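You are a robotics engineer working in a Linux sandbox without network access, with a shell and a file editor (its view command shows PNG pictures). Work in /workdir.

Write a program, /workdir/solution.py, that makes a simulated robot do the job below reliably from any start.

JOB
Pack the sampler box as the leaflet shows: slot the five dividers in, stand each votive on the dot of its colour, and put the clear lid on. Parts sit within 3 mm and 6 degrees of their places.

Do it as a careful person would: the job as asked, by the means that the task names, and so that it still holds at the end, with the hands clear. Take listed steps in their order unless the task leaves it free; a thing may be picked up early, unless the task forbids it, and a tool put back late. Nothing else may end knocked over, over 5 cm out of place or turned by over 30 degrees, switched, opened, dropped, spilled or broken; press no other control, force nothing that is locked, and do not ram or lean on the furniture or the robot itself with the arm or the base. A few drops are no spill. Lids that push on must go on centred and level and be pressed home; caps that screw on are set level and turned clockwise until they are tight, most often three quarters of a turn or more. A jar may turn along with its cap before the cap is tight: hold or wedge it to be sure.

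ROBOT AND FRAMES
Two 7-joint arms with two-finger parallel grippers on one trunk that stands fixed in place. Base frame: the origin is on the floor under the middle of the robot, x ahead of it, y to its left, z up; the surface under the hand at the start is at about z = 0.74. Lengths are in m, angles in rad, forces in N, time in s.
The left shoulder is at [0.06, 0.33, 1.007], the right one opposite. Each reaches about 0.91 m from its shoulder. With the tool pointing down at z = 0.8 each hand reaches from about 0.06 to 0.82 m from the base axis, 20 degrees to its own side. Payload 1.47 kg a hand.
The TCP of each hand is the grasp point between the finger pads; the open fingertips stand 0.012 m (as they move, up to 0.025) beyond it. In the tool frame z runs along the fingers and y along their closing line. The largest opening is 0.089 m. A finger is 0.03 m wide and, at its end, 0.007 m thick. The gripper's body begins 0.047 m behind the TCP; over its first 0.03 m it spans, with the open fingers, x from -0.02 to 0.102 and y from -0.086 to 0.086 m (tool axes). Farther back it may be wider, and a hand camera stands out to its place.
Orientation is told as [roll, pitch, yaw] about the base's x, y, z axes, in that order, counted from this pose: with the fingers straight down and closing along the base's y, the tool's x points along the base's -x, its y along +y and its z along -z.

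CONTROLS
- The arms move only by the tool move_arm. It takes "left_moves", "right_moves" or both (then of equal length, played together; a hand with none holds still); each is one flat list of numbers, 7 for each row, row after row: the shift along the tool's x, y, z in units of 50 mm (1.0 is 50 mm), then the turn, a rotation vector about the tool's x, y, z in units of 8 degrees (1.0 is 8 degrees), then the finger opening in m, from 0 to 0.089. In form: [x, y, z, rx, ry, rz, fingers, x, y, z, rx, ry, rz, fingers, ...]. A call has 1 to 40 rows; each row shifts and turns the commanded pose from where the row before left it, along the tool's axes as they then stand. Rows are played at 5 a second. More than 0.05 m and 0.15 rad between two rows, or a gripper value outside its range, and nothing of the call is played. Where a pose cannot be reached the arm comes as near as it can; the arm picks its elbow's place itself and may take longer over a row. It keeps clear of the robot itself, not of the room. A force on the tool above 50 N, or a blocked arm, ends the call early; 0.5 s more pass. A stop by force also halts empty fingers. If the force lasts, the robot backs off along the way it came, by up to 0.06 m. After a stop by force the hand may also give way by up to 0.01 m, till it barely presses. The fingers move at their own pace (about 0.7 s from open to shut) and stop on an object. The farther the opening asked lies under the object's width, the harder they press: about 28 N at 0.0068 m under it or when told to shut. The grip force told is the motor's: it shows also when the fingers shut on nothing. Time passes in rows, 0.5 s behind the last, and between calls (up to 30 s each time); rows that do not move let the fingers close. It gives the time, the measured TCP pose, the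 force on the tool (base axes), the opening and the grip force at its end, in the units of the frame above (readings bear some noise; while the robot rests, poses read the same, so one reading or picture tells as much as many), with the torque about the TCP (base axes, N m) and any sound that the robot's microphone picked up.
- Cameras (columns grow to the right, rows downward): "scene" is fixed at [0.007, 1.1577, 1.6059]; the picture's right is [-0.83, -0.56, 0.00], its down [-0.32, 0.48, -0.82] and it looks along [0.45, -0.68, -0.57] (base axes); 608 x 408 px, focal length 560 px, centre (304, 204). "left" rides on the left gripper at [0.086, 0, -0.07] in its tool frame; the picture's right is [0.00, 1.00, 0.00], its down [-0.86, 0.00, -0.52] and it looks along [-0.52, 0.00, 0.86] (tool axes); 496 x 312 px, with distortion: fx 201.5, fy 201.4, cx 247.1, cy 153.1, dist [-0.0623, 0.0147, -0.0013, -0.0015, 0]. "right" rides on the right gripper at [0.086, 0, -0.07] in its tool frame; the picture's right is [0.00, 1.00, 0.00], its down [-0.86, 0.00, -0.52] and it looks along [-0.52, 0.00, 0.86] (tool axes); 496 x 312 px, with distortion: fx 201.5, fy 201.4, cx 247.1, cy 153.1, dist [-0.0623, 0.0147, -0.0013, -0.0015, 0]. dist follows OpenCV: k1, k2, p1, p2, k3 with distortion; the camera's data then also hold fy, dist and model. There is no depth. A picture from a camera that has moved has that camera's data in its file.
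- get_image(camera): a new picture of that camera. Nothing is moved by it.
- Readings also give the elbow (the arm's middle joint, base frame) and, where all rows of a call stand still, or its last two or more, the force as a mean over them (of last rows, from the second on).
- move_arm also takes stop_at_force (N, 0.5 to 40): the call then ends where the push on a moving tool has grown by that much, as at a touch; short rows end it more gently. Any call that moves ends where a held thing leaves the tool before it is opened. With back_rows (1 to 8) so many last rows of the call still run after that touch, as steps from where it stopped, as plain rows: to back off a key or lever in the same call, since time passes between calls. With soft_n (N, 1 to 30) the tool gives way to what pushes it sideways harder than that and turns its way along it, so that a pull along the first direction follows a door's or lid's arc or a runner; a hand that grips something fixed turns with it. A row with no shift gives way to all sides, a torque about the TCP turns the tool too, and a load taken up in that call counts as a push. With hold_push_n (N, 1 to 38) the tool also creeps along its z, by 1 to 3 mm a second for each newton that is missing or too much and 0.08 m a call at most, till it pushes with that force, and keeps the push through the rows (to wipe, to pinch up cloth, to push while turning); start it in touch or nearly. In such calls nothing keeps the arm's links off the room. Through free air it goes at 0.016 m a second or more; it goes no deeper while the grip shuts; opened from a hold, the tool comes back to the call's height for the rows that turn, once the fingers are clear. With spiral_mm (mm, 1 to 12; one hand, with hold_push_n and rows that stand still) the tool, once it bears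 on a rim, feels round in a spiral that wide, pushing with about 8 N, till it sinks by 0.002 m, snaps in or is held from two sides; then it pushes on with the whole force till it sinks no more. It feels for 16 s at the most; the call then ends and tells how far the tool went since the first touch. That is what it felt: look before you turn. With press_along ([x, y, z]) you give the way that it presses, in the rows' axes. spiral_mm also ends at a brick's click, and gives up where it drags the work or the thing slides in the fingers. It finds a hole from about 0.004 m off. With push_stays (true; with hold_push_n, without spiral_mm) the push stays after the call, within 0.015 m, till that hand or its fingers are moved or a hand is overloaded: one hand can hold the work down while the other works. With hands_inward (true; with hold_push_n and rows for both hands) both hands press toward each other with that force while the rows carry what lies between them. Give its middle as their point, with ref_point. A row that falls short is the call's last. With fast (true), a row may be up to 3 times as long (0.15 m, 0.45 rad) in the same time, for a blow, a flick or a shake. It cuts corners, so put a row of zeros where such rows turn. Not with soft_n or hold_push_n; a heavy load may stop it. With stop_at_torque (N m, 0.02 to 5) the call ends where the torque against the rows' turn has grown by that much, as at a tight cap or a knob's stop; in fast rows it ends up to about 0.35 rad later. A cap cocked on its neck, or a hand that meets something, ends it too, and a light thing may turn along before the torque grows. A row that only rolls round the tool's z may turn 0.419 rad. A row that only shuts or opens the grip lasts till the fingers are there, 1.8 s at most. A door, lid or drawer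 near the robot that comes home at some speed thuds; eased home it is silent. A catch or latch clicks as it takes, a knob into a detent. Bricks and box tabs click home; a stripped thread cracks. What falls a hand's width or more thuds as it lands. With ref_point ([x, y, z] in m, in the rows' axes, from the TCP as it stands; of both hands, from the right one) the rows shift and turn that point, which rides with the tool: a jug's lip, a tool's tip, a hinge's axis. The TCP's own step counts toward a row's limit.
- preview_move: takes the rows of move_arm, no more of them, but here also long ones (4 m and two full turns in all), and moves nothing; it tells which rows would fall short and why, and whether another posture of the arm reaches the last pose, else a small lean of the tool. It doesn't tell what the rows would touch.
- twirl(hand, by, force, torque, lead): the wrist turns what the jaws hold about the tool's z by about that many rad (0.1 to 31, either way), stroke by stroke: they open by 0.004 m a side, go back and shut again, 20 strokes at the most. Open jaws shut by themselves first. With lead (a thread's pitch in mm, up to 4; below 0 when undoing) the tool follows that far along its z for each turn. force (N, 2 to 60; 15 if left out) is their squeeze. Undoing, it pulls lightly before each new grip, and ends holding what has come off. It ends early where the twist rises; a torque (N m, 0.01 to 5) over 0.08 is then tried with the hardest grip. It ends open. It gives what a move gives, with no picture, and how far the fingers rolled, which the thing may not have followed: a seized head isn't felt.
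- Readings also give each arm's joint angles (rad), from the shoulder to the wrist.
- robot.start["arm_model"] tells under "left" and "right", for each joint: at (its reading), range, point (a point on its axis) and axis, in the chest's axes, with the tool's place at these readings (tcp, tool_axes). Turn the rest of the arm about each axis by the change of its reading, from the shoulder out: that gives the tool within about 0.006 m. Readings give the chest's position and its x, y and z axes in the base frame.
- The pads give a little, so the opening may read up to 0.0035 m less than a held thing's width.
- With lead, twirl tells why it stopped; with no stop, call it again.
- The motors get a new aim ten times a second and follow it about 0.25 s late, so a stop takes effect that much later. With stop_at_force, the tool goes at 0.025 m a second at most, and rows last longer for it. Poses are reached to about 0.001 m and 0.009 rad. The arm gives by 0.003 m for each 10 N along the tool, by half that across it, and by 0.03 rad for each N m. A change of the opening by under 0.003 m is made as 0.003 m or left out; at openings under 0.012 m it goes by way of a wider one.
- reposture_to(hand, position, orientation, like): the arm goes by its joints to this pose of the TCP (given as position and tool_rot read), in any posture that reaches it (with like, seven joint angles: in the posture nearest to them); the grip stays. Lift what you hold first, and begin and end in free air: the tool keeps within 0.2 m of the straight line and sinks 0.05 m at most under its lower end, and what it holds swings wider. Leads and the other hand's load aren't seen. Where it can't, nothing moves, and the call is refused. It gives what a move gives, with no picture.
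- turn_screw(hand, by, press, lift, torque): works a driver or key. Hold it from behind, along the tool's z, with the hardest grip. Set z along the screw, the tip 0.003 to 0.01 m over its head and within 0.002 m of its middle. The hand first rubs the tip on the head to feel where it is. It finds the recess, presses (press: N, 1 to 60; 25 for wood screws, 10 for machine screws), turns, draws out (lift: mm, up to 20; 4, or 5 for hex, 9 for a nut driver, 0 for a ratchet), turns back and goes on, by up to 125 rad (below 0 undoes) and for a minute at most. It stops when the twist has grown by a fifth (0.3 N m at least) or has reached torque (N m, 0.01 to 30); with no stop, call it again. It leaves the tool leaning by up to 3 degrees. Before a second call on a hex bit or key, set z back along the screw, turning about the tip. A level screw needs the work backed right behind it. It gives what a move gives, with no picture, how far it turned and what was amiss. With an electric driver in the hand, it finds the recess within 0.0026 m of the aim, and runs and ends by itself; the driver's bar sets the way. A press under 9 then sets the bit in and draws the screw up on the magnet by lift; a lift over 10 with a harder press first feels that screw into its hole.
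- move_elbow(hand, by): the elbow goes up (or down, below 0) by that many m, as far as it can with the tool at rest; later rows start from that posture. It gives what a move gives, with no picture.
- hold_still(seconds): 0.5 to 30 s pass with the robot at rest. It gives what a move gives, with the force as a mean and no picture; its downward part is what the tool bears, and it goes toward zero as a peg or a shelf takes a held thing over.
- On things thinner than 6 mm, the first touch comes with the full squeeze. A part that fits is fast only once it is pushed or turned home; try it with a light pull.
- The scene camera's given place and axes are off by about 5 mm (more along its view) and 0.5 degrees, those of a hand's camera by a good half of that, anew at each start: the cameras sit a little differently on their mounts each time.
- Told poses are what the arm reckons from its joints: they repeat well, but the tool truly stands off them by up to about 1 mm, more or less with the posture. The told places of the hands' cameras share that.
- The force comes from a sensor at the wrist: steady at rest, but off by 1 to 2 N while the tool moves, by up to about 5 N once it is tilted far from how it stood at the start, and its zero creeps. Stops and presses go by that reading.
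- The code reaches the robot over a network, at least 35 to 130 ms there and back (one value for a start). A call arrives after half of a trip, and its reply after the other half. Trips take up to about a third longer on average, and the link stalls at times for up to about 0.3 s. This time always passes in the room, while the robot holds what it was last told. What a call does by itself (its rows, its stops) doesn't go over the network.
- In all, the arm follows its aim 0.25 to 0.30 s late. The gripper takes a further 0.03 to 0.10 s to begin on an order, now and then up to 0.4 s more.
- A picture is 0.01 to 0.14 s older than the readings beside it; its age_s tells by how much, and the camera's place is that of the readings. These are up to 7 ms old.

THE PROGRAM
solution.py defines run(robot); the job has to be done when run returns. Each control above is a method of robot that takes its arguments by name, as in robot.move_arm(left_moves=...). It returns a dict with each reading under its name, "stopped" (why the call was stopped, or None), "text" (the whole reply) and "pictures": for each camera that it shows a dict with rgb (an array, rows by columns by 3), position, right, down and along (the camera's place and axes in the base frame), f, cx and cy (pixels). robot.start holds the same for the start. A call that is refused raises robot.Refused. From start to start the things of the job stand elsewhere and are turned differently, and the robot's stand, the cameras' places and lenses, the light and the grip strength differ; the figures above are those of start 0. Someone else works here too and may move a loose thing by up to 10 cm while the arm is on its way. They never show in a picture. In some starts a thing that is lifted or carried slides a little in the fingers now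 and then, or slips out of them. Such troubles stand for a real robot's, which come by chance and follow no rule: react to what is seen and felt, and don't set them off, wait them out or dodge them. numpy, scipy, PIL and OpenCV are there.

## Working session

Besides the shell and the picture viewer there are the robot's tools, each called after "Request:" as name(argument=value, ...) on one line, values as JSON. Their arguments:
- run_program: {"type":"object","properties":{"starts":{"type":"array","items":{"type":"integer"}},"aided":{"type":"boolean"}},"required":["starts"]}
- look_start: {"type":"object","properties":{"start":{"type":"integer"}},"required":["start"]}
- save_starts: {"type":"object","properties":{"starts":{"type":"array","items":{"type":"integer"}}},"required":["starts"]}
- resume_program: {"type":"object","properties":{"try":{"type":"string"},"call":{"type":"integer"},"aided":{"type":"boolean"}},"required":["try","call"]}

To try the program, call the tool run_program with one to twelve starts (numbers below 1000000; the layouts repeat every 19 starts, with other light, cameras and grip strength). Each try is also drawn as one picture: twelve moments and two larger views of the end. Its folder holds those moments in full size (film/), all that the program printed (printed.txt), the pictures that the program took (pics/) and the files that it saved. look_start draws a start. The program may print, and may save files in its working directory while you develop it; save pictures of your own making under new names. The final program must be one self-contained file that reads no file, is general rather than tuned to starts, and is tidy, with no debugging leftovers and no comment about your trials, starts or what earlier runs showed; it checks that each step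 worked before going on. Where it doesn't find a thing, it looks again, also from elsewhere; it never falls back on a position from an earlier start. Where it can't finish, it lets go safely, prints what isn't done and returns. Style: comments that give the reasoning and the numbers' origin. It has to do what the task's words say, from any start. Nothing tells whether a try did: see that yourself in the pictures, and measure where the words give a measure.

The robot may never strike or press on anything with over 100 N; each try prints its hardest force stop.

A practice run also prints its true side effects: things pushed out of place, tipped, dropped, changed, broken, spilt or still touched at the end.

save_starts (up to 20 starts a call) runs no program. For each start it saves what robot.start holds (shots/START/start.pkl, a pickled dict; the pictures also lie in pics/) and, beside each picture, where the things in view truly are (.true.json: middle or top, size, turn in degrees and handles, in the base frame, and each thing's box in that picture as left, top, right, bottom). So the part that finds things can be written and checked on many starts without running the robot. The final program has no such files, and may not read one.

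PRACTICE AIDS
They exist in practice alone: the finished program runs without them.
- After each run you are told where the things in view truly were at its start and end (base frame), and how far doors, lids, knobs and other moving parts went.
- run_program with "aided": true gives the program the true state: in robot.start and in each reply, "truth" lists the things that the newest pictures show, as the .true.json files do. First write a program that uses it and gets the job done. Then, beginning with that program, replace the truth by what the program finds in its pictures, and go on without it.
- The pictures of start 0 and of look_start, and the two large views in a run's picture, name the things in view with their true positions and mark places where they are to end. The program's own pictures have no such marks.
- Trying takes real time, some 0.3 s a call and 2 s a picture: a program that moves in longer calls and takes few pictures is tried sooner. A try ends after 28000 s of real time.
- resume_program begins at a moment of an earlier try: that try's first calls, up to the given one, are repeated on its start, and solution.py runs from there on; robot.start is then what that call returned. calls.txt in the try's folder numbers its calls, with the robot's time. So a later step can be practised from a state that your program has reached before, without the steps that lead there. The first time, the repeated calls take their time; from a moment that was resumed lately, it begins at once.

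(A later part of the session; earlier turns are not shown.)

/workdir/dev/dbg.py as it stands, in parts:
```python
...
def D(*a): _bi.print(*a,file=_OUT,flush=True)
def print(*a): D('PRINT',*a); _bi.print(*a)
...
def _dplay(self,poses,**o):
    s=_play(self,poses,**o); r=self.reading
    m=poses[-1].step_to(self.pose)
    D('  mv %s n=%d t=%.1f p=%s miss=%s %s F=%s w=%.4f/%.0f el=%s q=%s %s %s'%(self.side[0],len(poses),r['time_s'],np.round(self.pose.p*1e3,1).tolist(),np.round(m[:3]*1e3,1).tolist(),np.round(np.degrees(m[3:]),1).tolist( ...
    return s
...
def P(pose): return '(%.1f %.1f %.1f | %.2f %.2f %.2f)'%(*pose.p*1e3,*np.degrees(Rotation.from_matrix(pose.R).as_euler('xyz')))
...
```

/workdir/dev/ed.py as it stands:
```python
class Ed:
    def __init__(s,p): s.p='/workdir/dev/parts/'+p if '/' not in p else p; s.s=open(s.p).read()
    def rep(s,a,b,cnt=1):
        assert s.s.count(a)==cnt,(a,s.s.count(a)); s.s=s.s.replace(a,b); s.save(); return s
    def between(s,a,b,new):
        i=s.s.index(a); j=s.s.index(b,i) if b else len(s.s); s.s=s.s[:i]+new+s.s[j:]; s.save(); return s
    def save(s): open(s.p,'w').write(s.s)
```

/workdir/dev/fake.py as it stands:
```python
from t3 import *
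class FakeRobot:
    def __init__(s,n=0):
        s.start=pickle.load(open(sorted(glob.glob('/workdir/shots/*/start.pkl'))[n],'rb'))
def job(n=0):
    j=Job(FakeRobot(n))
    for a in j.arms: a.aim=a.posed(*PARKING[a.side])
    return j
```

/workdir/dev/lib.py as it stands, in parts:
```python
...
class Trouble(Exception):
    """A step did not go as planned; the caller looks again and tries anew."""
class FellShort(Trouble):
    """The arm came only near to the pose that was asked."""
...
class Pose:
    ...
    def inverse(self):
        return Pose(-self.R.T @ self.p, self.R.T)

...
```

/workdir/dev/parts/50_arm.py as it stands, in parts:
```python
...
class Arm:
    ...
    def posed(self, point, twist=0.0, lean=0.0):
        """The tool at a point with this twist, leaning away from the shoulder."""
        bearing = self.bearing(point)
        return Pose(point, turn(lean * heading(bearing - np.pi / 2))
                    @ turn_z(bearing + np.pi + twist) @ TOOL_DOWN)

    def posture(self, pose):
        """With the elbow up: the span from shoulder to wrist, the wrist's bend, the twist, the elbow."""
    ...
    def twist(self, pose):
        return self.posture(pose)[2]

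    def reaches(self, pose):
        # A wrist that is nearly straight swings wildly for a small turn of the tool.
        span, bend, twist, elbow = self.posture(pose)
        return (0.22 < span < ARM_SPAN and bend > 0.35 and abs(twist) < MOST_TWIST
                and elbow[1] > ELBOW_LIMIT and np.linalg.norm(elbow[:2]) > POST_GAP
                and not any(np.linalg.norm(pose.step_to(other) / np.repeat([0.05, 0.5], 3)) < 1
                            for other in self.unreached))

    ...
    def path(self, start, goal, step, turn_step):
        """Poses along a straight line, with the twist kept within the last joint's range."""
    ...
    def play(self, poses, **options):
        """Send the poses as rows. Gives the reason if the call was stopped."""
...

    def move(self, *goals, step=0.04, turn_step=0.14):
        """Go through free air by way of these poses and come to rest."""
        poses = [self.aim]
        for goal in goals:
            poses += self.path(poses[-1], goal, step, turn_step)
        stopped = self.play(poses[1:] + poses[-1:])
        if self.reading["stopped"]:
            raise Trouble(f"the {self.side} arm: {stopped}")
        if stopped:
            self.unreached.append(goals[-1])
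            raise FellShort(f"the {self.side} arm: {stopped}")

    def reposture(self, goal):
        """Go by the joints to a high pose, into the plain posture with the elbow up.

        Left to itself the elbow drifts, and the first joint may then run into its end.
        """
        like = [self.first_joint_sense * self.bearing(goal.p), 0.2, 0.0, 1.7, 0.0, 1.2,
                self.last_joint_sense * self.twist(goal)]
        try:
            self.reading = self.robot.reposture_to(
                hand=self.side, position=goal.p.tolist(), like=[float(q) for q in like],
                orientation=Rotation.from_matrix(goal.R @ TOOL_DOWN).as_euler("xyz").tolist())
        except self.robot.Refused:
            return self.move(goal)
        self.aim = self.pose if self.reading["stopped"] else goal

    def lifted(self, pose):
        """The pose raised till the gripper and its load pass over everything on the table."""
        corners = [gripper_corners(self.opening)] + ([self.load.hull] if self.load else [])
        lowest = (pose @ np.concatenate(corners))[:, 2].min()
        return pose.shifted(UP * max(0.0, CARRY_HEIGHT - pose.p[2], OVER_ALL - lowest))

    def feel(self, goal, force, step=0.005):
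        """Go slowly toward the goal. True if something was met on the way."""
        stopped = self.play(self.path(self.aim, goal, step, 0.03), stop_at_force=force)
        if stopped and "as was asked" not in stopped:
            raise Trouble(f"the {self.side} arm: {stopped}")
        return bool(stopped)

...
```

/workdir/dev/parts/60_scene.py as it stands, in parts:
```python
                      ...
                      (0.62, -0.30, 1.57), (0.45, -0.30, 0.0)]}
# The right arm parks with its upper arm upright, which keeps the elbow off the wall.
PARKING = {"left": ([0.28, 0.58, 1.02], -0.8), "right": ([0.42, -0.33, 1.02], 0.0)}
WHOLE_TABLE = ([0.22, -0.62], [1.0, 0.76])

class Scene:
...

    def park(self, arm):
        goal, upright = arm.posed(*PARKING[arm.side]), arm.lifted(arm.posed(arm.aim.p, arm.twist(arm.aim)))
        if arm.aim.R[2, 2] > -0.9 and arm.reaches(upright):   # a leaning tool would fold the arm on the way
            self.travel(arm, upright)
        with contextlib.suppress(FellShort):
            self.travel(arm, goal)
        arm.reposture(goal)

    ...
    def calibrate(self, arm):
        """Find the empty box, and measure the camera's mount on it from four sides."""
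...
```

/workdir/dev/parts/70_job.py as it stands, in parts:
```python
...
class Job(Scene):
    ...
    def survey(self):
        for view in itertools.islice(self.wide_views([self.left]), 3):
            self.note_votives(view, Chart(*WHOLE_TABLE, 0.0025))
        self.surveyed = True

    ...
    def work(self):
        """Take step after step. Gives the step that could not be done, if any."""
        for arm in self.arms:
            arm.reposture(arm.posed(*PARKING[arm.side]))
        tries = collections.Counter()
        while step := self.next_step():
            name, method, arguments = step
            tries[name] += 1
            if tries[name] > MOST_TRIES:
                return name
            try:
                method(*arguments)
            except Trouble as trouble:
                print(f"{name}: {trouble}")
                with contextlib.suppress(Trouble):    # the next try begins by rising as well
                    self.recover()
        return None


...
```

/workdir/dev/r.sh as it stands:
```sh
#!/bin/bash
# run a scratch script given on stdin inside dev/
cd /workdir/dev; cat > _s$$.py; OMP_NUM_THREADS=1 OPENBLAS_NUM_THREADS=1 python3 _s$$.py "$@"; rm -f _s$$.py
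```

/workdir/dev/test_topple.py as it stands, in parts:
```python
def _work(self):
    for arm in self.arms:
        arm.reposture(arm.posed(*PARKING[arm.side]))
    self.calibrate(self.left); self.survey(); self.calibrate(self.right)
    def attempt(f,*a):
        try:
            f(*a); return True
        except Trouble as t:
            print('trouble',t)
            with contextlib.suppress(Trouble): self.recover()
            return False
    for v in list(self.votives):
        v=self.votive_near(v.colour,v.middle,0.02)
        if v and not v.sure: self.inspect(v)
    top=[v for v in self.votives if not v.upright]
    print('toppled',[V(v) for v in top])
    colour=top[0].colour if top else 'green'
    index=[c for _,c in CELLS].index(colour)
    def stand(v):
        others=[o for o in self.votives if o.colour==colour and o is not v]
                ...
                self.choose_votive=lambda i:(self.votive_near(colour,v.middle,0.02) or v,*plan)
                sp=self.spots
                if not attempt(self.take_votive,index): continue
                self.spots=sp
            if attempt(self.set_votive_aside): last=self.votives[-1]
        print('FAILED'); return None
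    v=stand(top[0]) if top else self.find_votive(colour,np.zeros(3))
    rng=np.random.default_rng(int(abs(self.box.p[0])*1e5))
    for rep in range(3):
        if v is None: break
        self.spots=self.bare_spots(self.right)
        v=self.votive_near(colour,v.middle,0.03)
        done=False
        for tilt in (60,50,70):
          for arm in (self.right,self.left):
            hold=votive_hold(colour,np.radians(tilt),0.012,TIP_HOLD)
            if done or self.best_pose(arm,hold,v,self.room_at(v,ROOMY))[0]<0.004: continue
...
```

Request:
run_program(starts=[14,15,16,17,18,24,20,21], aided=true)

```text
start 14: the program ran to its end; ended at 927 s after 442 calls; force stops 0; side effects: none; picture: runs/021_start14/film.png
truly, at the start (base frame, m): sampler box middle [0.612, -0.098, 0.757], turned -81.0 degrees; long divider middle [0.719, -0.373, 0.762], turned -90.0 degrees; long divider middle [0.688, -0.373, 0.762], turned -90.0 degrees; short divider middle [0.657, -0.373, 0.762], turned -90.0 degrees; short divider middle [0.626, -0.373, 0.762], turned -90.0 degrees; short divider middle [0.595, -0.373, 0.762], turned -90.0 degrees; votive middle [0.676, 0.22, 0.773], turned -90.0 degrees; votive middle [0.904, 0.276, 0.765], turned 71.0 degrees; votive middle [0.609, 0.153, 0.773], turned -90.0 degrees; votive middle [0.743, 0.22, 0.773], turned -90.0 degrees; votive middle [0.76, 0.059, 0.773], turned 158.0 degrees; votive middle [0.676, 0.153, 0.773], turned -90.0 degrees; votive middle [0.654, 0.34, 0.765], turned 9.0 degrees; votive middle [0.609, 0.086, 0.773], turned -90.0 degrees; votive middle [0.743, 0.153, 0.773], turned -90.0 degrees; votive middle [0.609, 0.22, 0.773], turned -90.0 degrees
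truly, at the end (base frame, m): sampler box middle [0.613, -0.097, 0.757], turned -81.0 degrees; long divider middle [0.587, -0.101, 0.761], turned 99.0 degrees; long divider middle [0.638, -0.093, 0.761], turned 99.0 degrees; short divider middle [0.605, -0.046, 0.761], turned 9.0 degrees; short divider middle [0.612, -0.097, 0.761], turned 9.0 degrees; short divider middle [0.62, -0.149, 0.761], turned 9.0 degrees; votive middle [0.572, -0.182, 0.772], turned -96.0 degrees; votive middle [0.566, -0.132, 0.772], turned 65.0 degrees; votive middle [0.667, -0.117, 0.772], turned -121.0 degrees; votive middle [0.675, -0.167, 0.772], turned -150.0 degrees; votive middle [0.6, -0.019, 0.772], turned 143.0 degrees; votive middle [0.616, -0.124, 0.772], turned -112.0 degrees; votive middle [0.609, -0.073, 0.772], turned -27.0 degrees; votive middle [0.623, -0.174, 0.772], turned -107.0 degrees; votive middle [0.549, -0.028, 0.772], turned -8.0 degrees; votive middle [0.557, -0.08, 0.772], turned -114.0 degrees
The box is packed and closed.

start 15: the program ran to its end; ended at 1069 s after 570 calls; force stops 0; side effects: none; picture: runs/021_start15/film.png
truly, at the start (base frame, m): sampler box middle [0.552, -0.137, 0.757], turned 177.0 degrees; long divider middle [0.669, -0.423, 0.762], turned -90.0 degrees; long divider middle [0.638, -0.423, 0.762], turned -90.0 degrees; short divider middle [0.607, -0.423, 0.762], turned -90.0 degrees; short divider middle [0.576, -0.423, 0.762], turned -90.0 degrees; short divider middle [0.545, -0.423, 0.762], turned -90.0 degrees; votive middle [0.626, 0.17, 0.773], turned -90.0 degrees; votive middle [0.693, 0.036, 0.773], turned -90.0 degrees; votive middle [0.559, 0.103, 0.773], turned -90.0 degrees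; votive middle [0.693, 0.17, 0.773], turned -90.0 degrees; votive middle [0.76, 0.057, 0.773], turned 54.0 degrees; votive middle [0.626, 0.103, 0.773], turned -90.0 degrees; votive middle [0.666, 0.29, 0.765], turned 32.0 degrees; votive middle [0.559, 0.036, 0.773], turned -90.0 degrees; votive middle [0.693, 0.103, 0.773], turned -90.0 degrees; votive middle [0.559, 0.17, 0.773], turned -90.0 degrees
truly, at the end (base frame, m): sampler box middle [0.555, -0.134, 0.757], turned 177.0 degrees; long divider middle [0.557, -0.108, 0.761], turned -3.0 degrees; long divider middle [0.554, -0.16, 0.761], turned -3.0 degrees; short divider middle [0.503, -0.131, 0.761], turned -93.0 degrees; short divider middle [0.555, -0.134, 0.761], turned -93.0 degrees; short divider middle [0.607, -0.137, 0.761], turned -93.0 degrees; votive middle [0.479, -0.078, 0.772], turned -123.0 degrees; votive middle [0.532, -0.08, 0.772], turned -72.0 degrees; votive middle [0.584, -0.084, 0.772], turned -98.0 degrees; votive middle [0.636, -0.087, 0.772], turned -78.0 degrees; votive middle [0.477, -0.13, 0.772], turned 117.0 degrees; votive middle [0.581, -0.135, 0.772], turned 163.0 degrees; votive middle [0.529, -0.133, 0.772], turned 77.0 degrees; votive middle [0.632, -0.139, 0.772], turned -123.0 degrees; votive middle [0.436, 0.087, 0.765], turned -109.0 degrees; votive middle [0.525, -0.185, 0.772], turned -107.0 degrees
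slot in divider 1: the divider did not go home
slot in divider 1: the divider did not go home
slot in divider 1: the divider did not go home
slot in divider 5: the divider did not go home
stand votive 12 (blue) on its dot: the left arm: a pose is out of reach
stand votive 12 (blue) on its dot: the left arm: a pose is out of reach
stand votive 12 (blue) on its dot: the left arm: a pose is out of reach
stand votive 12 (blue) on its dot: the left arm: a pose is out of reach
stand votive 12 (blue) on its dot: the left arm: a pose is out of reach
stand votive 12 (blue) on its dot: the left arm: a pose is out of reach
stand votive 12 (blue) on its dot: the left arm: a pose is out of reach
stand votive 12 (blue) on its dot: the left arm: a pose is out of reach
stand votive 12 (blue) on its dot: the left arm: a pose is out of reach
stand votive 12 (blue) on its dot: the left arm: a pose is out of reach
stand votive 12 (blue) on its dot: the left arm: a pose is out of reach
stand votive 12 (blue) on its dot: the left arm: a pose is out of reach
Not finished: could not stand votive 12 (blue) on its dot. Dividers in: 5 of 5; votives on their dots: 11 of 12; lid not on.

start 16: the program ran to its end; ended at 952 s after 457 calls; force stops 0; side effects: none; picture: runs/021_start16/film.png
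truly, at the start (base frame, m): sampler box middle [0.639, -0.119, 0.757], turned 174.0 degrees; long divider middle [0.669, -0.373, 0.762], turned -90.0 degrees; long divider middle [0.638, -0.373, 0.762], turned -90.0 degrees; short divider middle [0.607, -0.373, 0.762], turned -90.0 degrees; short divider middle [0.576, -0.373, 0.762], turned -90.0 degrees; short divider middle [0.545, -0.373, 0.762], turned -90.0 degrees; votive middle [0.618, 0.221, 0.773], turned -89.0 degrees; votive middle [0.736, 0.067, 0.773], turned -41.0 degrees; votive middle [0.553, 0.153, 0.773], turned -89.0 degrees; votive middle [0.685, 0.223, 0.773], turned -89.0 degrees; votive middle [0.687, 0.335, 0.765], turned -65.0 degrees; votive middle [0.62, 0.154, 0.773], turned -89.0 degrees; votive middle [0.766, 0.309, 0.765], turned 139.0 degrees; votive middle [0.554, 0.086, 0.773], turned -89.0 degrees; votive middle [0.687, 0.156, 0.773], turned -89.0 degrees; votive middle [0.551, 0.22, 0.773], turned -89.0 degrees
truly, at the end (base frame, m): sampler box middle [0.64, -0.119, 0.757], turned 174.0 degrees; long divider middle [0.637, -0.144, 0.761], turned -6.0 degrees; long divider middle [0.643, -0.093, 0.761], turned -6.0 degrees; short divider middle [0.589, -0.113, 0.761], turned -96.0 degrees; short divider middle [0.64, -0.118, 0.761], turned -96.0 degrees; short divider middle [0.692, -0.124, 0.761], turned -96.0 degrees; votive middle [0.568, -0.059, 0.772], turned -100.0 degrees; votive middle [0.66, -0.174, 0.772], turned -32.0 degrees; votive middle [0.671, -0.069, 0.772], turned -74.0 degrees; votive middle [0.723, -0.075, 0.772], turned -113.0 degrees; votive middle [0.562, -0.111, 0.772], turned -26.0 degrees; votive middle [0.667, -0.12, 0.772], turned -89.0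 degrees; votive middle [0.614, -0.116, 0.772], turned 92.0 degrees; votive middle [0.718, -0.126, 0.772], turned -79.0 degrees; votive middle [0.558, -0.162, 0.772], turned -103.0 degrees; votive middle [0.609, -0.167, 0.772], turned 168.0 degrees
stand votive 1 (blue) on its dot: the left arm: stopped in row 8 (left hand): the held thing left the tool; the commanded pose is now the measured one
The box is packed and closed.

start 17: the program ran to its end; ended at 777 s after 375 calls; force stops 0; side effects: none; picture: runs/021_start17/film.png
truly, at the start (base frame, m): sampler box middle [0.656, -0.037, 0.757], turned 167.0 degrees; long divider middle [0.67, -0.325, 0.762], turned -86.0 degrees; long divider middle [0.639, -0.327, 0.762], turned -86.0 degrees; short divider middle [0.608, -0.33, 0.762], turned -86.0 degrees; short divider middle [0.577, -0.332, 0.762], turned -86.0 degrees; short divider middle [0.546, -0.334, 0.762], turned -86.0 degrees; votive middle [0.626, 0.27, 0.773], turned -90.0 degrees; votive middle [0.693, 0.136, 0.773], turned -90.0 degrees; votive middle [0.559, 0.203, 0.773], turned -90.0 degrees; votive middle [0.693, 0.27, 0.773], turned -90.0 degrees; votive middle [0.76, 0.136, 0.773], turned -90.0 degrees; votive middle [0.626, 0.203, 0.773], turned -90.0 degrees; votive middle [0.818, 0.35, 0.765], turned -109.0 degrees; votive middle [0.559, 0.136, 0.773], turned -90.0 degrees; votive middle [0.693, 0.203, 0.773], turned -90.0 degrees; votive middle [0.559, 0.27, 0.773], turned -90.0 degrees
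truly, at the end (base frame, m): sampler box middle [0.656, -0.036, 0.757], turned 167.0 degrees; long divider middle [0.662, -0.011, 0.761], turned -13.0 degrees; long divider middle [0.65, -0.061, 0.761], turned -13.0 degrees; short divider middle [0.606, -0.024, 0.761], turned 77.0 degrees; short divider middle [0.656, -0.036, 0.761], turned 77.0 degrees; short divider middle [0.707, -0.048, 0.761], turned 77.0 degrees; votive middle [0.592, 0.033, 0.772], turned -108.0 degrees; votive middle [0.669, -0.093, 0.772], turned -96.0 degrees; votive middle [0.693, 0.008, 0.772], turned -87.0 degrees; votive middle [0.568, -0.069, 0.772], turned 126.0 degrees; votive middle [0.732, -0.054, 0.772], turned -136.0 degrees; votive middle [0.681, -0.042, 0.772], turned -19.0 degrees; votive middle [0.63, -0.03, 0.772], turned -73.0 degrees; votive middle [0.58, -0.018, 0.772], turned -39.0 degrees; votive middle [0.744, -0.003, 0.772], turned -126.0 degrees; votive middle [0.618, -0.081, 0.772], turned -50.0 degrees
The box is packed and closed.

start 18: the program ran to its end; ended at 954 s after 463 calls; force stops 0; side effects: none; picture: runs/021_start18/film.png
truly, at the start (base frame, m): sampler box middle [0.656, -0.057, 0.757], turned 174.0 degrees; long divider middle [0.669, -0.323, 0.762], turned -90.0 degrees; long divider middle [0.638, -0.323, 0.762], turned -90.0 degrees; short divider middle [0.607, -0.323, 0.762], turned -90.0 degrees; short divider middle [0.576, -0.323, 0.762], turned -90.0 degrees; short divider middle [0.545, -0.323, 0.762], turned -90.0 degrees; votive middle [0.626, 0.27, 0.773], turned -90.0 degrees; votive middle [0.693, 0.136, 0.773], turned -90.0 degrees; votive middle [0.559, 0.203, 0.773], turned -90.0 degrees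; votive middle [0.693, 0.27, 0.773], turned -90.0 degrees; votive middle [0.856, 0.316, 0.765], turned 62.0 degrees; votive middle [0.626, 0.203, 0.773], turned -90.0 degrees; votive middle [0.788, 0.142, 0.773], turned -4.0 degrees; votive middle [0.559, 0.136, 0.773], turned -90.0 degrees; votive middle [0.693, 0.203, 0.773], turned -90.0 degrees; votive middle [0.559, 0.27, 0.773], turned -90.0 degrees
truly, at the end (base frame, m): sampler box middle [0.656, -0.057, 0.757], turned 174.0 degrees; long divider middle [0.659, -0.031, 0.761], turned -6.0 degrees; long divider middle [0.654, -0.083, 0.761], turned -6.0 degrees; short divider middle [0.604, -0.052, 0.761], turned 84.0 degrees; short divider middle [0.656, -0.057, 0.761], turned 84.0 degrees; short divider middle [0.708, -0.062, 0.761], turned 84.0 degrees; votive middle [0.584, 0.003, 0.772], turned -114.0 degrees; votive middle [0.636, -0.002, 0.772], turned -99.0 degrees; votive middle [0.688, -0.008, 0.772], turned -84.0 degrees; votive middle [0.74, -0.013, 0.772], turned -75.0 degrees; votive middle [0.578, -0.049, 0.772], turned 62.0 degrees; votive middle [0.682, -0.06, 0.772], turned -129.0 degrees; votive middle [0.63, -0.054, 0.772], turned 24.0 degrees; votive middle [0.734, -0.064, 0.772], turned -6.0 degrees; votive middle [0.573, -0.101, 0.772], turned -179.0 degrees; votive middle [0.624, -0.107, 0.772], turned -135.0 degrees
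The box is packed and closed.

start 24: the program ran to its end; ended at 689 s after 342 calls; force stops 0; side effects: none; picture: runs/021_start24/film.png
truly, at the start (base frame, m): sampler box middle [0.546, 0.108, 0.757], turned 94.0 degrees; long divider middle [0.669, -0.173, 0.762], turned -90.0 degrees; long divider middle [0.638, -0.173, 0.762], turned -90.0 degrees; short divider middle [0.607, -0.173, 0.762], turned -90.0 degrees; short divider middle [0.576, -0.173, 0.762], turned -90.0 degrees; short divider middle [0.545, -0.173, 0.762], turned -90.0 degrees; votive middle [0.627, 0.42, 0.773], turned -90.0 degrees; votive middle [0.694, 0.286, 0.773], turned -90.0 degrees; votive middle [0.56, 0.353, 0.773], turned -90.0 degrees; votive middle [0.694, 0.42, 0.773], turned -90.0 degrees; votive middle [0.818, 0.275, 0.768], turned 21.0 degrees; votive middle [0.627, 0.353, 0.773], turned -90.0 degrees; votive middle [0.78, 0.525, 0.765], turned 152.0 degrees; votive middle [0.56, 0.286, 0.773], turned -90.0 degrees; votive middle [0.694, 0.353, 0.773], turned -90.0 degrees; votive middle [0.56, 0.42, 0.773], turned -90.0 degrees
truly, at the end (base frame, m): sampler box middle [0.548, 0.11, 0.757], turned 94.0 degrees; long divider middle [0.523, 0.108, 0.761], turned 94.0 degrees; long divider middle [0.574, 0.112, 0.761], turned 94.0 degrees; short divider middle [0.545, 0.162, 0.761], turned 4.0 degrees; short divider middle [0.549, 0.11, 0.761], turned 4.0 degrees; short divider middle [0.553, 0.058, 0.761], turned 5.0 degrees; votive middle [0.594, 0.192, 0.772], turned -144.0 degrees; votive middle [0.693, 0.286, 0.773], turned -90.0 degrees; votive middle [0.603, 0.088, 0.772], turned -142.0 degrees; votive middle [0.693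, 0.42, 0.773], turned -90.0 degrees; votive middle [0.369, 0.271, 0.765], turned 113.0 degrees; votive middle [0.551, 0.085, 0.772], turned -39.0 degrees; votive middle [0.546, 0.136, 0.772], turned 146.0 degrees; votive middle [0.554, 0.033, 0.772], turned -108.0 degrees; votive middle [0.606, 0.037, 0.772], turned -120.0 degrees; votive middle [0.559, 0.42, 0.773], turned -90.0 degrees
slot in divider 3: the divider did not go home
stand votive 8 (purple) on its dot: the right arm: stopped in row 16 (right hand): the arm was blocked; the commanded pose is now the measured one
stand votive 8 (purple) on its dot: the right arm: stopped in row 8 (right hand): the arm was blocked (forearm on something outside); the commanded pose is now the measured one
stand votive 8 (purple) on its dot: the right arm: stopped in row 5 (right hand): the arm was blocked (forearm on something outside); the commanded pose is now the measured one
stand votive 8 (purple) on its dot: the right arm: stopped in row 5 (right hand): the arm was blocked (forearm on something outside); the commanded pose is now the measured one
stand votive 8 (purple) on its dot: the right arm: stopped in row 5 (right hand): the arm was blocked; the commanded pose is now the measured one
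stand votive 8 (purple) on its dot: the right arm: stopped in row 5 (right hand): the arm was blocked (forearm on something outside); the commanded pose is now the measured one
stand votive 8 (purple) on its dot: the right arm: stopped in row 5 (right hand): the arm was blocked (forearm on something outside); the commanded pose is now the measured one
stand votive 8 (purple) on its dot: the right arm: stopped in row 6 (right hand): the arm was blocked (forearm on something outside); the commanded pose is now the measured one
stand votive 8 (purple) on its dot: the right arm: stopped in row 5 (right hand): the arm was blocked (forearm on something outside); the commanded pose is now the measured one
stand votive 8 (purple) on its dot: the right arm: stopped in row 5 (right hand): the arm was blocked (forearm on something outside); the commanded pose is now the measured one
Not finished: could not stand votive 8 (purple) on its dot. Dividers in: 5 of 5; votives on their dots: 7 of 12; lid not on.

start 20: the program ran to its end; ended at 917 s after 437 calls; force stops 0; side effects: none; picture: runs/021_start20/film.png
truly, at the start (base frame, m): sampler box middle [0.512, -0.029, 0.757], turned -89.0 degrees; long divider middle [0.62, -0.321, 0.762], turned -92.0 degrees; long divider middle [0.589, -0.32, 0.762], turned -92.0 degrees; short divider middle [0.558, -0.319, 0.762], turned -92.0 degrees; short divider middle [0.527, -0.318, 0.762], turned -92.0 degrees; short divider middle [0.496, -0.317, 0.762], turned -92.0 degrees; votive middle [0.576, 0.27, 0.773], turned -90.0 degrees; votive middle [0.643, 0.136, 0.773], turned -90.0 degrees; votive middle [0.509, 0.203, 0.773], turned -90.0 degrees; votive middle [0.643, 0.27, 0.773], turned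 -90.0 degrees; votive middle [0.728, 0.161, 0.773], turned 20.0 degrees; votive middle [0.576, 0.203, 0.773], turned -90.0 degrees; votive middle [0.704, 0.367, 0.765], turned -161.0 degrees; votive middle [0.509, 0.136, 0.773], turned -90.0 degrees; votive middle [0.643, 0.203, 0.773], turned -90.0 degrees; votive middle [0.509, 0.27, 0.773], turned -90.0 degrees
truly, at the end (base frame, m): sampler box middle [0.513, -0.028, 0.757], turned -89.0 degrees; long divider middle [0.487, -0.028, 0.761], turned 91.0 degrees; long divider middle [0.539, -0.027, 0.761], turned 91.0 degrees; short divider middle [0.512, 0.024, 0.761], turned 1.0 degrees; short divider middle [0.512, -0.028, 0.761], turned 1.0 degrees; short divider middle [0.514, -0.08, 0.761], turned 1.0 degrees; votive middle [0.563, 0.053, 0.772], turned -134.0 degrees; votive middle [0.462, -0.054, 0.772], turned -30.0 degrees; votive middle [0.565, -0.052, 0.772], turned -121.0 degrees; votive middle [0.459, 0.05, 0.772], turned 144.0 degrees; votive middle [0.512, 0.052, 0.772], turned 82.0 degrees; votive middle [0.512, -0.054, 0.772], turned 150.0 degrees; votive middle [0.511, -0.001, 0.772], turned 153.0 degrees; votive middle [0.514, -0.104, 0.772], turned -87.0 degrees; votive middle [0.566, -0.104, 0.772], turned -118.0 degrees; votive middle [0.461, -0.003, 0.772], turned -112.0 degrees
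stand votive 11 (green) on its dot: the fingers did not find the part
The box is packed and closed.

start 21: the program ran to its end; ended at 997 s after 498 calls; force stops 0; side effects: none; picture: runs/021_start21/film.png
truly, at the start (base frame, m): sampler box middle [0.586, -0.048, 0.757], turned 175.0 degrees; long divider middle [0.669, -0.323, 0.762], turned -90.0 degrees; long divider middle [0.638, -0.323, 0.762], turned -90.0 degrees; short divider middle [0.607, -0.323, 0.762], turned -90.0 degrees; short divider middle [0.576, -0.323, 0.762], turned -90.0 degrees; short divider middle [0.545, -0.323, 0.762], turned -90.0 degrees; votive middle [0.626, 0.27, 0.773], turned -90.0 degrees; votive middle [0.819, 0.199, 0.769], turned -85.0 degrees; votive middle [0.559, 0.203, 0.773], turned -90.0 degrees; votive middle [0.693, 0.27, 0.773], turned -90.0 degrees; votive middle [0.776, 0.125, 0.773], turned 42.0 degrees; votive middle [0.626, 0.203, 0.773], turned -90.0 degrees; votive middle [0.779, 0.263, 0.773], turned 100.0 degrees; votive middle [0.559, 0.136, 0.773], turned -90.0 degrees; votive middle [0.693, 0.203, 0.773], turned -90.0 degrees; votive middle [0.559, 0.27, 0.773], turned -90.0 degrees
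truly, at the end (base frame, m): sampler box middle [0.589, -0.045, 0.757], turned 175.0 degrees; long divider middle [0.587, -0.071, 0.761], turned -5.0 degrees; long divider middle [0.591, -0.019, 0.761], turned -5.0 degrees; short divider middle [0.537, -0.04, 0.761], turned 85.0 degrees; short divider middle [0.589, -0.045, 0.761], turned 85.0 degrees; short divider middle [0.641, -0.049, 0.761], turned 85.0 degrees; votive middle [0.516, 0.014, 0.772], turned -117.0 degrees; votive middle [0.61, -0.098, 0.772], turned -1.0 degrees; votive middle [0.619, 0.005, 0.772], turned -102.0 degrees; votive middle [0.508, -0.09, 0.772], turned -41.0 degrees; votive middle [0.667, -0.052, 0.772], turned -3.0 degrees; votive middle [0.615, -0.047, 0.772], turned -36.0 degrees; votive middle [0.562, -0.042, 0.772], turned 86.0 degrees; votive middle [0.511, -0.038, 0.772], turned -29.0 degrees; votive middle [0.671, 0.0, 0.772], turned -96.0 degrees; votive middle [0.559, -0.094, 0.772], turned -128.0 degrees
slot in divider 2: the divider did not go home
slot in divider 5: the divider did not go home
stand votive 5 (purple) on its dot: there is no longer room round the votive
stand votive 5 (purple) on its dot: there is no longer room round the votive
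The box is packed and closed.
```

```bash
cd /workdir/dev; grep -n 'PRINT' ../runs/021_start24/dbg.txt | head -3 | cut -c1-100; awk '/^inspected purple/{c++} c>=1' ../runs/021_start24/dbg.txt | grep -v '^votive\|^box' | sed 's/doubt \[[^]]*\]//; s/miss=\[[^]]*\] \[[^]]*\]//' | cut -c1-200 | awk '/PRINT/{n++} n<2' | tail -32
```

```text
156:PRINT slot in divider 3: the divider did not go home
579:PRINT stand votive 8 (purple) on its dot: the right arm: stopped in row 16 (right hand): the arm
583:PRINT stand votive 8 (purple) on its dot: the right arm: stopped in row 8 (right hand): the arm 
  mv l n=24 t=604.3 p=[356.0, 110.1, 875.1]  F=[0.1, -0.3, -0.1] w=0.0887/0 el=[0.04, 0.31, 1.3] q=[0.2, -0.2, 0.5, 2.5, 0.1, 0.8, 1.1]  
  [pic 91 left view_of/<genexpr>/inspect t=604 cpu=54]
inspected purple(371.3 121.9 758.3 | 0.01 1.00 0.03) sup 0.81 n 107 
  mv l n=14 t=612.7 p=[424.2, 126.3, 977.7]  F=[0.3, -0.5, -0.1] w=0.0887/0 el=[0.05, 0.32, 1.3] q=[0.2, -0.2, 0.3, 2.2, 0.1, 1.1, -0.0]  
  [pic 92 left view_of/bare_spots/plan_aside t=613 cpu=58]
  mv l n=18 t=622.8 p=[279.9, 580.0, 1020.1]  F=[0.2, -0.7, -0.2] w=0.0887/0 el=[-0.06, 0.32, 1.28] q=[-0.3, -0.6, -0.4, 2.3, -0.2, 1.3, -0.6]  
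plan right purple(371.3 121.9 758.3 | 0.01 1.00 0.03)! hold purple(-8.8 0.0 26.4 | 0.87 0.00 -0.50) gap 8.6
  mv r n=21 t=629.5 p=[374.8, 142.3, 862.3]  F=[-0.5, -0.8, -0.6] w=0.0500/0 el=[0.22, -0.12, 1.15] q=[0.8, 0.9, 0.5, 1.0, -0.5, 1.8, -0.3]  
  [pic 93 right take_votive/stand_votive/work t=630 cpu=64]
near purple(372.0 121.5 758.2 | 0.01 1.00 0.03) rise -9.6
  mv r n=2 t=630.7 p=[376.3, 141.9, 862.4]  F=[-0.5, -0.6, -0.7] w=0.0500/0 el=[0.22, -0.12, 1.15] q=[0.8, 0.9, 0.5, 1.0, -0.5, 1.8, -0.3]  
  mv r n=4 t=632.1 p=[374.6, 141.8, 821.9]  F=[-0.1, -0.5, -0.8] w=0.0500/0 el=[0.23, -0.12, 1.14] q=[0.8, 1.0, 0.5, 1.1, -0.5, 1.7, -0.3]  
  mv r n=10 t=634.7 p=[372.5, 141.6, 776.7]  F=[-0.5, -0.8, -0.7] w=0.0500/0 el=[0.23, -0.12, 1.12] q=[0.8, 1.0, 0.5, 1.1, -0.5, 1.6, -0.3]  
  mv r n=2 t=636.5 p=[372.5, 141.5, 777.2]  F=[-0.5, -0.6, -0.7] w=0.0372/27 el=[0.23, -0.12, 1.12] q=[0.8, 1.0, 0.5, 1.1, -0.5, 1.6, -0.3]  
  mv r n=8 t=638.7 p=[374.4, 141.6, 837.2]  F=[-0.4, -0.6, -1.5] w=0.0372/28 el=[0.23, -0.12, 1.14] q=[0.8, 0.9, 0.5, 1.1, -0.5, 1.7, -0.3]  
place gap 0.0
  [pic 94 right see_held_votive/set_votive_aside/stand_votive t=639 cpu=65]
held purple(-9.0 0.1 26.4 | 0.86 0.00 -0.51) sup 1.00 n 30 
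aside purple(370.0 270.0 765.0 | 0.00 0.00 1.00)
  mv r n=20 t=643.6 p=[373.8, 252.0, 875.1]  F=[-0.3, -0.5, -1.2] w=0.0372/27 el=[0.34, -0.31, 1.12] q=[-0.1, 1.1, 1.2, 2.0, -0.2, 0.1, -1.1]  
  [pic 95 right see_held_votive/set_votive_aside/stand_votive t=644 cpu=65]
held purple(-8.7 0.2 26.3 | 0.86 0.00 -0.50) sup 0.77 n 23 
  mv r n=4 t=645.2 p=[373.6, 252.8, 815.5]  F=[-1.1, -0.2, -1.3] w=0.0372/28 el=[0.35, -0.3, 1.08] q=[-0.0, 1.3, 1.1, 1.9, -0.2, 0.0, -1.2]  
  mv r n=8 t=647.6 p=[374.0, 252.6, 786.6]  F=[-0.2, -0.5, -0.1] w=0.0372/27 el=[0.35, -0.29, 1.06] q=[-0.0, 1.3, 1.1, 1.9, -0.3, 0.0, -1.2] stopped in row 8 (right hand): the force on the tool change
lowered True (1.0 -0.1 -0.0 | 0.05 -0.08 -0.26) [-0.2, -0.5, -0.1]
  mv r n=2 t=648.8 p=[374.6, 251.6, 786.2]  F=[-0.4, -0.3, -0.8] w=0.0500/0 el=[0.35, -0.29, 1.05] q=[-0.0, 1.3, 1.1, 1.9, -0.3, 0.0, -1.2]  
  mv r n=6 t=650.6 p=[374.1, 252.1, 845.9]  F=[-0.3, -0.5, -0.9] w=0.0500/0 el=[0.34, -0.3, 1.1] q=[-0.1, 1.2, 1.2, 2.0, -0.2, 0.1, -1.2]  
  mv r n=28 t=654.3 p=[394.8, -38.7, 945.5]  F=[-0.3, -0.8, -0.7] w=0.0500/0 el=[0.14, -0.44, 1.27] q=[-1.3, 0.5, 1.9, 2.4, 0.0, 0.7, -0.3] stopped in row 16 (right hand): the arm was blocked; the com
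PRINT stand votive 8 (purple) on its dot: the right arm: stopped in row 16 (right hand): the arm was blocked; the commanded pose is now the measured one
  mv r n=2 t=655.4 p=[393.9, -38.6, 945.4]  F=[-0.3, -0.7, -0.7] w=0.0500/0 el=[0.14, -0.44, 1.27] q=[-1.3, 0.5, 1.9, 2.4, 0.0, 0.7, -0.3]  
  mv r n=15 t=659.0 p=[395.8, -39.1, 947.1]  F=[-0.2, -0.6, -0.8] w=0.0500/0 el=[0.12, -0.34, 1.3] q=[-1.2, 0.2, 2.0, 2.2, -0.2, 1.0, -0.6]  
  mv r n=17 t=661.9 p=[403.0, -140.4, 971.8]  F=[-0.2, -0.8, -0.8] w=0.0500/0 el=[0.09, -0.43, 1.29] q=[-1.6, 0.4, 2.2, 2.3, -0.4, 1.2, -0.2] stopped in row 8 (right hand): the arm was blocked (forear
```

```bash
cd /workdir/dev; awk '/^check 10/{c++} c>=1' ../runs/021_start15/dbg.txt | grep -v '^votive\|^box' | sed 's/doubt \[[^]]*\]//' | cut -c1-220 | awk '/PRINT/{n++} n<3' | head -40
```

```text
check 10 green(27.1 52.0 772.0 | 0.00 0.00 1.00) sup 0.88 n 35  off 1.1
  mv l n=14 t=753.4 p=[413.2, 102.7, 876.4] miss=[0.7, -0.9, -1.4] [0.2, 0.2, 0.0] F=[-0.4, -0.7, 1.2] w=0.0887/0 el=[0.09, 0.3, 1.3] q=[0.3, -0.0, 0.2, 2.4, 0.0, 0.8, -0.0]  
  [pic 117 left view_of/<genexpr>/inspect t=753 cpu=60]
plan left blue(431.3 89.9 763.8 | 0.00 0.00 1.00)! hold blue(3.4 0.0 34.8 | -0.17 0.00 -0.98) gap 12.0
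  mv l n=8 t=759.6 p=[434.6, 88.9, 883.6] miss=[0.6, -1.0, -0.1] [0.4, -0.1, 0.0] F=[-0.2, -0.6, 1.2] w=0.0500/0 el=[0.15, 0.29, 1.29] q=[0.3, 0.2, 0.3, 2.1, -0.1, 1.1, 0.0]  
  [pic 118 left take_votive/stand_votive/work t=760 cpu=63]
near blue(430.6 89.8 763.9 | 0.00 0.00 1.00) rise 1.1
  mv l n=2 t=761.0 p=[433.8, 87.5, 884.8] miss=[0.5, 0.1, -0.2] [0.4, -0.1, 0.0] F=[0.0, -0.3, 1.0] w=0.0500/0 el=[0.14, 0.29, 1.29] q=[0.3, 0.2, 0.3, 2.1, -0.1, 1.1, 0.0]  
  mv l n=4 t=762.5 p=[433.1, 88.0, 844.7] miss=[-0.3, 0.0, 0.1] [0.1, -0.0, 0.0] F=[0.0, -0.4, 1.1] w=0.0500/0 el=[0.16, 0.28, 1.28] q=[0.3, 0.2, 0.2, 2.1, -0.1, 1.0, 0.0]  
  mv l n=10 t=765.2 p=[433.5, 87.7, 799.6] miss=[0.2, 0.1, 0.1] [0.1, -0.1, 0.0] F=[0.1, -0.4, 1.3] w=0.0500/0 el=[0.18, 0.27, 1.27] q=[0.3, 0.3, 0.2, 2.2, -0.1, 0.9, 0.1]  
  mv l n=2 t=766.7 p=[433.7, 87.7, 799.9] miss=[0.2, -0.1, -0.3] [0.1, -0.0, 0.0] F=[-0.1, -0.3, 1.4] w=0.0373/23 el=[0.18, 0.27, 1.27] q=[0.3, 0.3, 0.2, 2.2, -0.1, 0.9, 0.1]  
  mv l n=7 t=768.7 p=[433.7, 87.5, 859.9] miss=[0.4, 0.1, -0.2] [0.1, -0.0, 0.1] F=[0.0, -0.8, 0.4] w=0.0373/24 el=[0.16, 0.28, 1.28] q=[0.3, 0.2, 0.3, 2.1, -0.1, 1.0, 0.0]  
place gap 2.6
  mv l n=22 t=774.3 p=[469.7, -181.3, 875.2] miss=[-0.1, 1.5, -0.5] [0.1, 0.1, -0.4] F=[0.1, -0.3, 0.5] w=0.0373/23 el=[0.24, 0.16, 1.18] q=[0.7, 0.8, 0.5, 1.2, -0.5, 1.3, -1.2]  
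  [pic 119 left see_held_votive/set_votive_in/stand_votive t=774 cpu=64]
held blue(3.6 -0.0 34.3 | -0.17 -0.00 -0.98) sup 0.87 n 26 
place gap 2.3
  mv l n=2 t=775.9 p=[470.9, -180.9, 875.1] miss=[-0.6, 0.9, -0.6] [0.0, 0.2, -0.4] F=[0.0, -0.7, 0.8] w=0.0373/23 el=[0.24, 0.16, 1.18] q=[0.7, 0.8, 0.5, 1.2, -0.5, 1.3, -1.2]  
  [pic 120 left see_held_votive/set_votive_in/stand_votive t=776 cpu=65]
held blue(3.5 -0.0 34.3 | -0.17 -0.00 -0.98) sup 0.90 n 27 
place gap 2.3
  mv l n=2 t=778.0 p=[470.3, -181.6, 874.6] miss=[0.4, 0.8, -0.2] [-0.0, 0.1, -0.3] F=[0.3, -0.4, 0.1] w=0.0373/23 el=[0.27, 0.18, 1.16] q=[0.5, 0.9, 0.8, 1.2, -0.8, 1.4, -1.1]  
  mv l n=16 t=779.1 p=[470.4, -181.5, 874.8] miss=[-12.4, 0.8, -71.3] [-0.0, 0.1, -0.3] F=[0.3, -0.5, 0.4] w=0.0373/23 el=[0.27, 0.18, 1.16] q=[0.5, 0.9, 0.8, 1.2, -0.8, 1.4, -1.1] a pose is out of reach 
PRINT stand votive 12 (blue) on its dot: the left arm: a pose is out of reach
  mv l n=2 t=780.2 p=[470.4, -181.5, 874.8] miss=[0.0, 0.0, 0.0] [0.0, 0.0, 0.0] F=[0.4, -0.3, 0.4] w=0.0373/23 el=[0.27, 0.18, 1.16] q=[0.5, 0.9, 0.8, 1.2, -0.8, 1.4, -1.1]  
  mv l n=2 t=781.3 p=[470.4, -181.5, 874.8] miss=[0.0, -0.0, 0.2] [0.0, -0.0, -0.0] F=[0.5, -0.4, 0.5] w=0.0373/23 el=[0.27, 0.18, 1.16] q=[0.5, 0.9, 0.8, 1.2, -0.8, 1.4, -1.1]  
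place gap 2.6
  mv l n=2 t=782.5 p=[470.4, -181.5, 874.8] miss=[-0.1, 0.9, -0.1] [0.0, 0.1, -0.3] F=[0.4, -0.4, 0.3] w=0.0373/23 el=[0.27, 0.18, 1.16] q=[0.5, 0.9, 0.8, 1.2, -0.8, 1.4, -1.1]  
  [pic 121 left see_held_votive/set_votive_in/stand_votive t=782 cpu=65]
held blue(3.6 0.1 34.3 | -0.17 0.00 -0.98) sup 1.00 n 30 
place gap 2.2
  mv l n=2 t=784.6 p=[471.0, -181.9, 874.5] miss=[0.1, 0.2, -0.1] [-0.2, 0.1, 0.3] F=[0.0, -0.2, 0.6] w=0.0373/23 el=[0.29, 0.19, 1.13] q=[0.4, 1.0, 1.1, 1.2, -1.0, 1.5, -1.1]  
  [pic 122 left see_held_votive/set_votive_in/stand_votive t=785 cpu=66]
held blue(3.7 0.1 34.3 | -0.17 0.00 -0.98) sup 0.97 n 29 
place gap 2.2
  mv l n=2 t=786.7 p=[471.8, -181.3, 874.7] miss=[-0.9, 0.2, -0.1] [0.1, -0.3, -0.3] F=[0.2, -0.2, 0.5] w=0.0373/23 el=[0.31, 0.19, 1.09] q=[0.3, 1.3, 1.5, 1.1, -1.4, 1.7, -1.0]  
  mv l n=16 t=787.8 p=[471.5, -181.5, 874.7] miss=[-13.2, 0.3, -71.0] [0.1, -0.3, -0.3] F=[0.2, -0.3, 0.5] w=0.0373/22 el=[0.31, 0.19, 1.09] q=[0.3, 1.3, 1.5, 1.1, -1.4, 1.7, -1.0] a pose is out of reach 
PRINT stand votive 12 (blue) on its dot: the left arm: a pose is out of reach
  mv l n=2 t=788.8 p=[471.5, -181.5, 874.7] miss=[0.0, 0.0, 0.0] [0.0, 0.0, 0.0] F=[0.3, -0.2, 0.4] w=0.0373/23 el=[0.31, 0.19, 1.09] q=[0.3, 1.3, 1.5, 1.1, -1.4, 1.7, -1.0]  
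  mv l n=2 t=789.9 p=[471.5, -181.5, 874.7] miss=[0.1, -0.0, 0.3] [-0.0, 0.0, -0.0] F=[0.0, -0.2, 0.6] w=0.0373/23 el=[0.31, 0.19, 1.09] q=[0.3, 1.3, 1.5, 1.1, -1.4, 1.7, -1.0]  
```

```bash
cd /workdir/dev; ./r.sh <<'E'
import re,glob,numpy as np
for f in sorted(glob.glob('/workdir/runs/019_start*/dbg.txt')+glob.glob('/workdir/runs/02[01]_start*/dbg.txt')):
    rows={'l':[],'r':[]}
    for l in open(f):
        m=re.match(r'  mv (.) n=(\d+) t=\S+ p=(\[.*?\]) miss=(\[.*?\]) (\[.*?\]) F=.*el=(\[.*?\]) q=(\[.*?\]) (.*)',l)
        if m: rows[m[1]].append(eval(m[3])+eval(m[6])+eval(m[7]))
    if not rows['r']: continue
    r=np.array(rows['r']); l=np.array(rows['l'])
    print(f.split('/')[-2],'R min el y %.2f max|q3| %.1f min el z %.2f | L max el y %.2f max|q3| %.1f min el z %.2f'%(r[:,4].min(),np.abs(r[:,8]).max(),r[:,5].min(),l[:,4].max(),np.abs(l[:,8]).max(),l[:,5].min()), 'n>.9:',(np.abs(r[:,8])>.9).sum(),(np.abs(l[:,8])>.9).sum())
E
grep -n 'move_elbow' ../runs/*/calls.txt | head -3; grep -n 'reach' ../runs/021_start15/calls.txt | head -2 | cut -c1-400; sed -n '300,302p' ../runs/021_start24/calls.txt | cut -c1-200
```

```text
019_start0 R min el y -0.33 max|q3| 0.4 min el z 1.14 | L max el y 0.42 max|q3| 1.0 min el z 1.12 n>.9: 0 1
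019_start1 R min el y -0.46 max|q3| 2.4 min el z 1.04 | L max el y 0.54 max|q3| 2.2 min el z 1.10 n>.9: 6 8
019_start10 R min el y -0.36 max|q3| 0.4 min el z 1.16 | L max el y 0.55 max|q3| 2.3 min el z 1.07 n>.9: 0 3
019_start11 R min el y -0.34 max|q3| 0.5 min el z 1.16 | L max el y 0.54 max|q3| 2.2 min el z 1.10 n>.9: 0 2
019_start12 R min el y -0.36 max|q3| 0.6 min el z 1.11 | L max el y 0.51 max|q3| 2.2 min el z 1.07 n>.9: 0 2
019_start13 R min el y -0.38 max|q3| 0.4 min el z 1.15 | L max el y 0.40 max|q3| 1.1 min el z 1.14 n>.9: 0 1
019_start2 R min el y -0.34 max|q3| 1.3 min el z 0.97 | L max el y 0.51 max|q3| 2.2 min el z 1.10 n>.9: 5 2
019_start3 R min el y -0.36 max|q3| 0.4 min el z 1.16 | L max el y 0.55 max|q3| 2.3 min el z 1.12 n>.9: 0 13
019_start5 R min el y -0.33 max|q3| 0.4 min el z 1.16 | L max el y 0.41 max|q3| 1.2 min el z 1.09 n>.9: 0 27
019_start6 R min el y -0.33 max|q3| 0.4 min el z 1.13 | L max el y 0.49 max|q3| 2.2 min el z 1.10 n>.9: 0 2
019_start7 R min el y -0.35 max|q3| 1.2 min el z 1.06 | L max el y 0.44 max|q3| 2.3 min el z 1.10 n>.9: 5 15
019_start9 R min el y -0.37 max|q3| 0.4 min el z 1.16 | L max el y 0.53 max|q3| 2.2 min el z 1.08 n>.9: 0 5
020_start1 R min el y -0.47 max|q3| 2.3 min el z 1.06 | L max el y 0.54 max|q3| 2.3 min el z 1.11 n>.9: 8 9
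020_start2 R min el y -0.40 max|q3| 1.2 min el z 1.06 | L max el y 0.52 max|q3| 2.2 min el z 1.11 n>.9: 18 6
020_start5 R min el y -0.41 max|q3| 0.6 min el z 1.19 | L max el y 0.42 max|q3| 1.0 min el z 1.13 n>.9: 0 1
020_start7 R min el y -0.45 max|q3| 2.4 min el z 1.01 | L max el y 0.42 max|q3| 1.0 min el z 1.08 n>.9: 14 1
021_start14 R min el y -0.36 max|q3| 0.4 min el z 1.12 | L max el y 0.51 max|q3| 2.2 min el z 1.05 n>.9: 0 12
021_start15 R min el y -0.34 max|q3| 0.4 min el z 1.19 | L max el y 0.62 max|q3| 2.5 min el z 0.97 n>.9: 0 93
021_start16 R min el y -0.38 max|q3| 1.0 min el z 1.09 | L max el y 0.50 max|q3| 2.2 min el z 1.09 n>.9: 2 2
021_start17 R min el y -0.36 max|q3| 0.4 min el z 1.10 | L max el y 0.49 max|q3| 2.2 min el z 1.08 n>.9: 0 2
021_start18 R min el y -0.37 max|q3| 0.8 min el z 1.11 | L max el y 0.54 max|q3| 2.3 min el z 1.07 n>.9: 0 20
021_start20 R min el y -0.45 max|q3| 2.4 min el z 1.09 | L max el y 0.54 max|q3| 2.3 min el z 1.11 n>.9: 2 11
021_start21 R min el y -0.35 max|q3| 1.0 min el z 1.08 | L max el y 0.51 max|q3| 2.2 min el z 1.10 n>.9: 2 2
021_start24 R min el y -0.44 max|q3| 2.6 min el z 1.05 | L max el y 0.42 max|q3| 1.0 min el z 1.09 n>.9: 27 1
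300 598.8 s get_image
301 604.3 s move_arm
302 604.4 s get_image
```

```bash
cd /workdir/dev; python3 - <<'E'
from ed import Ed
e=Ed('50_arm.py')
e.between('''    def move(self, *goals''','''    def reposture''','''    def check_stop(self, stopped, goal):
        if self.reading["stopped"]:
            raise Trouble(f"the {self.side} arm: {stopped}")
        if stopped:
            self.unreached.append(goal)
            raise FellShort(f"the {self.side} arm: {stopped}")

    def move(self, *goals, step=0.04, turn_step=0.14):
        """Go through free air by way of these poses and come to rest.

        Near the post the arm swings its elbow aside, and would keep it so all the way to
        the wall. While it is aside, the way is gone in short legs and the elbow raised.
        """
        poses = [self.aim]
        for goal in goals:
            poses += self.path(poses[-1], goal, step, turn_step)
        poses = poses[1:]
        while len(poses) > 10 and self.elbow_aside() > 0.06:
            with contextlib.suppress(self.robot.Refused):
                self.reading = self.robot.move_elbow(hand=self.side, by=0.2)
                D('  elbow', self.side, np.round(self.reading[self.side + '_elbow'], 2), np.round(self.joints, 1), 'aside %.2f' % self.elbow_aside(), self.reading['time_s'], P(self.aim.inverse() @ self.pose), self.reading['text'][:100])
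            if self.elbow_aside() > 0.06:
                self.check_stop(self.play(poses[:6]), goals[-1])
                poses = poses[6:]
        self.check_stop(self.play(poses + poses[-1:]), goals[-1])

''')
e.rep('''    def reaches(self, pose):''','''    def elbow_aside(self):
        """How far the elbow stands from the upright plane through the shoulder and the wrist."""
        return np.linalg.norm(self.reading[self.side + "_elbow"] - self.posture(self.pose)[3])

    def reaches(self, pose):''')
e.rep('''        if stopped and "as was asked" not in stopped:
            raise Trouble(f"the {self.side} arm: {stopped}")
        return bool(stopped)''','''        if stopped and "as was asked" not in stopped:
            self.check_stop(stopped, goal)
        return bool(stopped)''')
e=Ed('60_scene.py')
e.rep('''# The right arm parks with its upper arm upright, which keeps the elbow off the wall.
PARKING = {"left": ([0.28, 0.58, 1.02], -0.8), "right": ([0.42, -0.33, 1.02], 0.0)}
''','')
e.rep('''    def park(self, arm):
        goal, upright = arm.posed(*PARKING[arm.side]), arm.lifted(arm.posed(arm.aim.p, arm.twist(arm.aim)))
''','''    def parking(self, arm):
        """The right arm parks with its upper arm upright, which keeps the elbow off the wall.

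        Its hand stays 0.33 m from the box's middle, so that the left hand has room at every cell.
        """
        if arm is self.left:
            return arm.posed([0.28, 0.58, 1.02], -0.8)
        return arm.posed([0.42, min(self.box.p[1], 0.0) - 0.33 if self.box else -0.33, 1.02])

    def park(self, arm):
        goal, upright = self.parking(arm), arm.lifted(arm.posed(arm.aim.p, arm.twist(arm.aim)))
''')
e=Ed('70_job.py')
e.rep('arm.reposture(arm.posed(*PARKING[arm.side]))','arm.reposture(self.parking(arm))')
e=Ed('/workdir/dev/test_topple.py')
e.rep('arm.reposture(arm.posed(*PARKING[arm.side]))','arm.reposture(self.parking(arm))')
e.rep("    self.calibrate(self.left); self.survey(); self.calibrate(self.right)\n","    self.calibrate(self.left); self.survey(); self.calibrate(self.right)\n")
e.rep("    for v in list(self.votives):","    for v in [v for v in self.votives if v.middle[0]>0.75]:")
e.rep("for rep in range(3)","for rep in range(2)")
e=Ed('/workdir/dev/fake.py')
e.rep('a.posed(*PARKING[a.side])','j.parking(a)')
e=Ed('/workdir/dev/dbg.py')
e.rep("el=%s q=%s %s %s'%(","el=%s q=%s as=%.2f %s %s'%(").rep("np.round(r[self.side+'_joint angles'],1).tolist(),","np.round(r[self.side+'_joint angles'],1).tolist(),self.elbow_aside(),")
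E
./build.sh dev/test_topple.py dev/dbg.py
```

```text
(no output)
```

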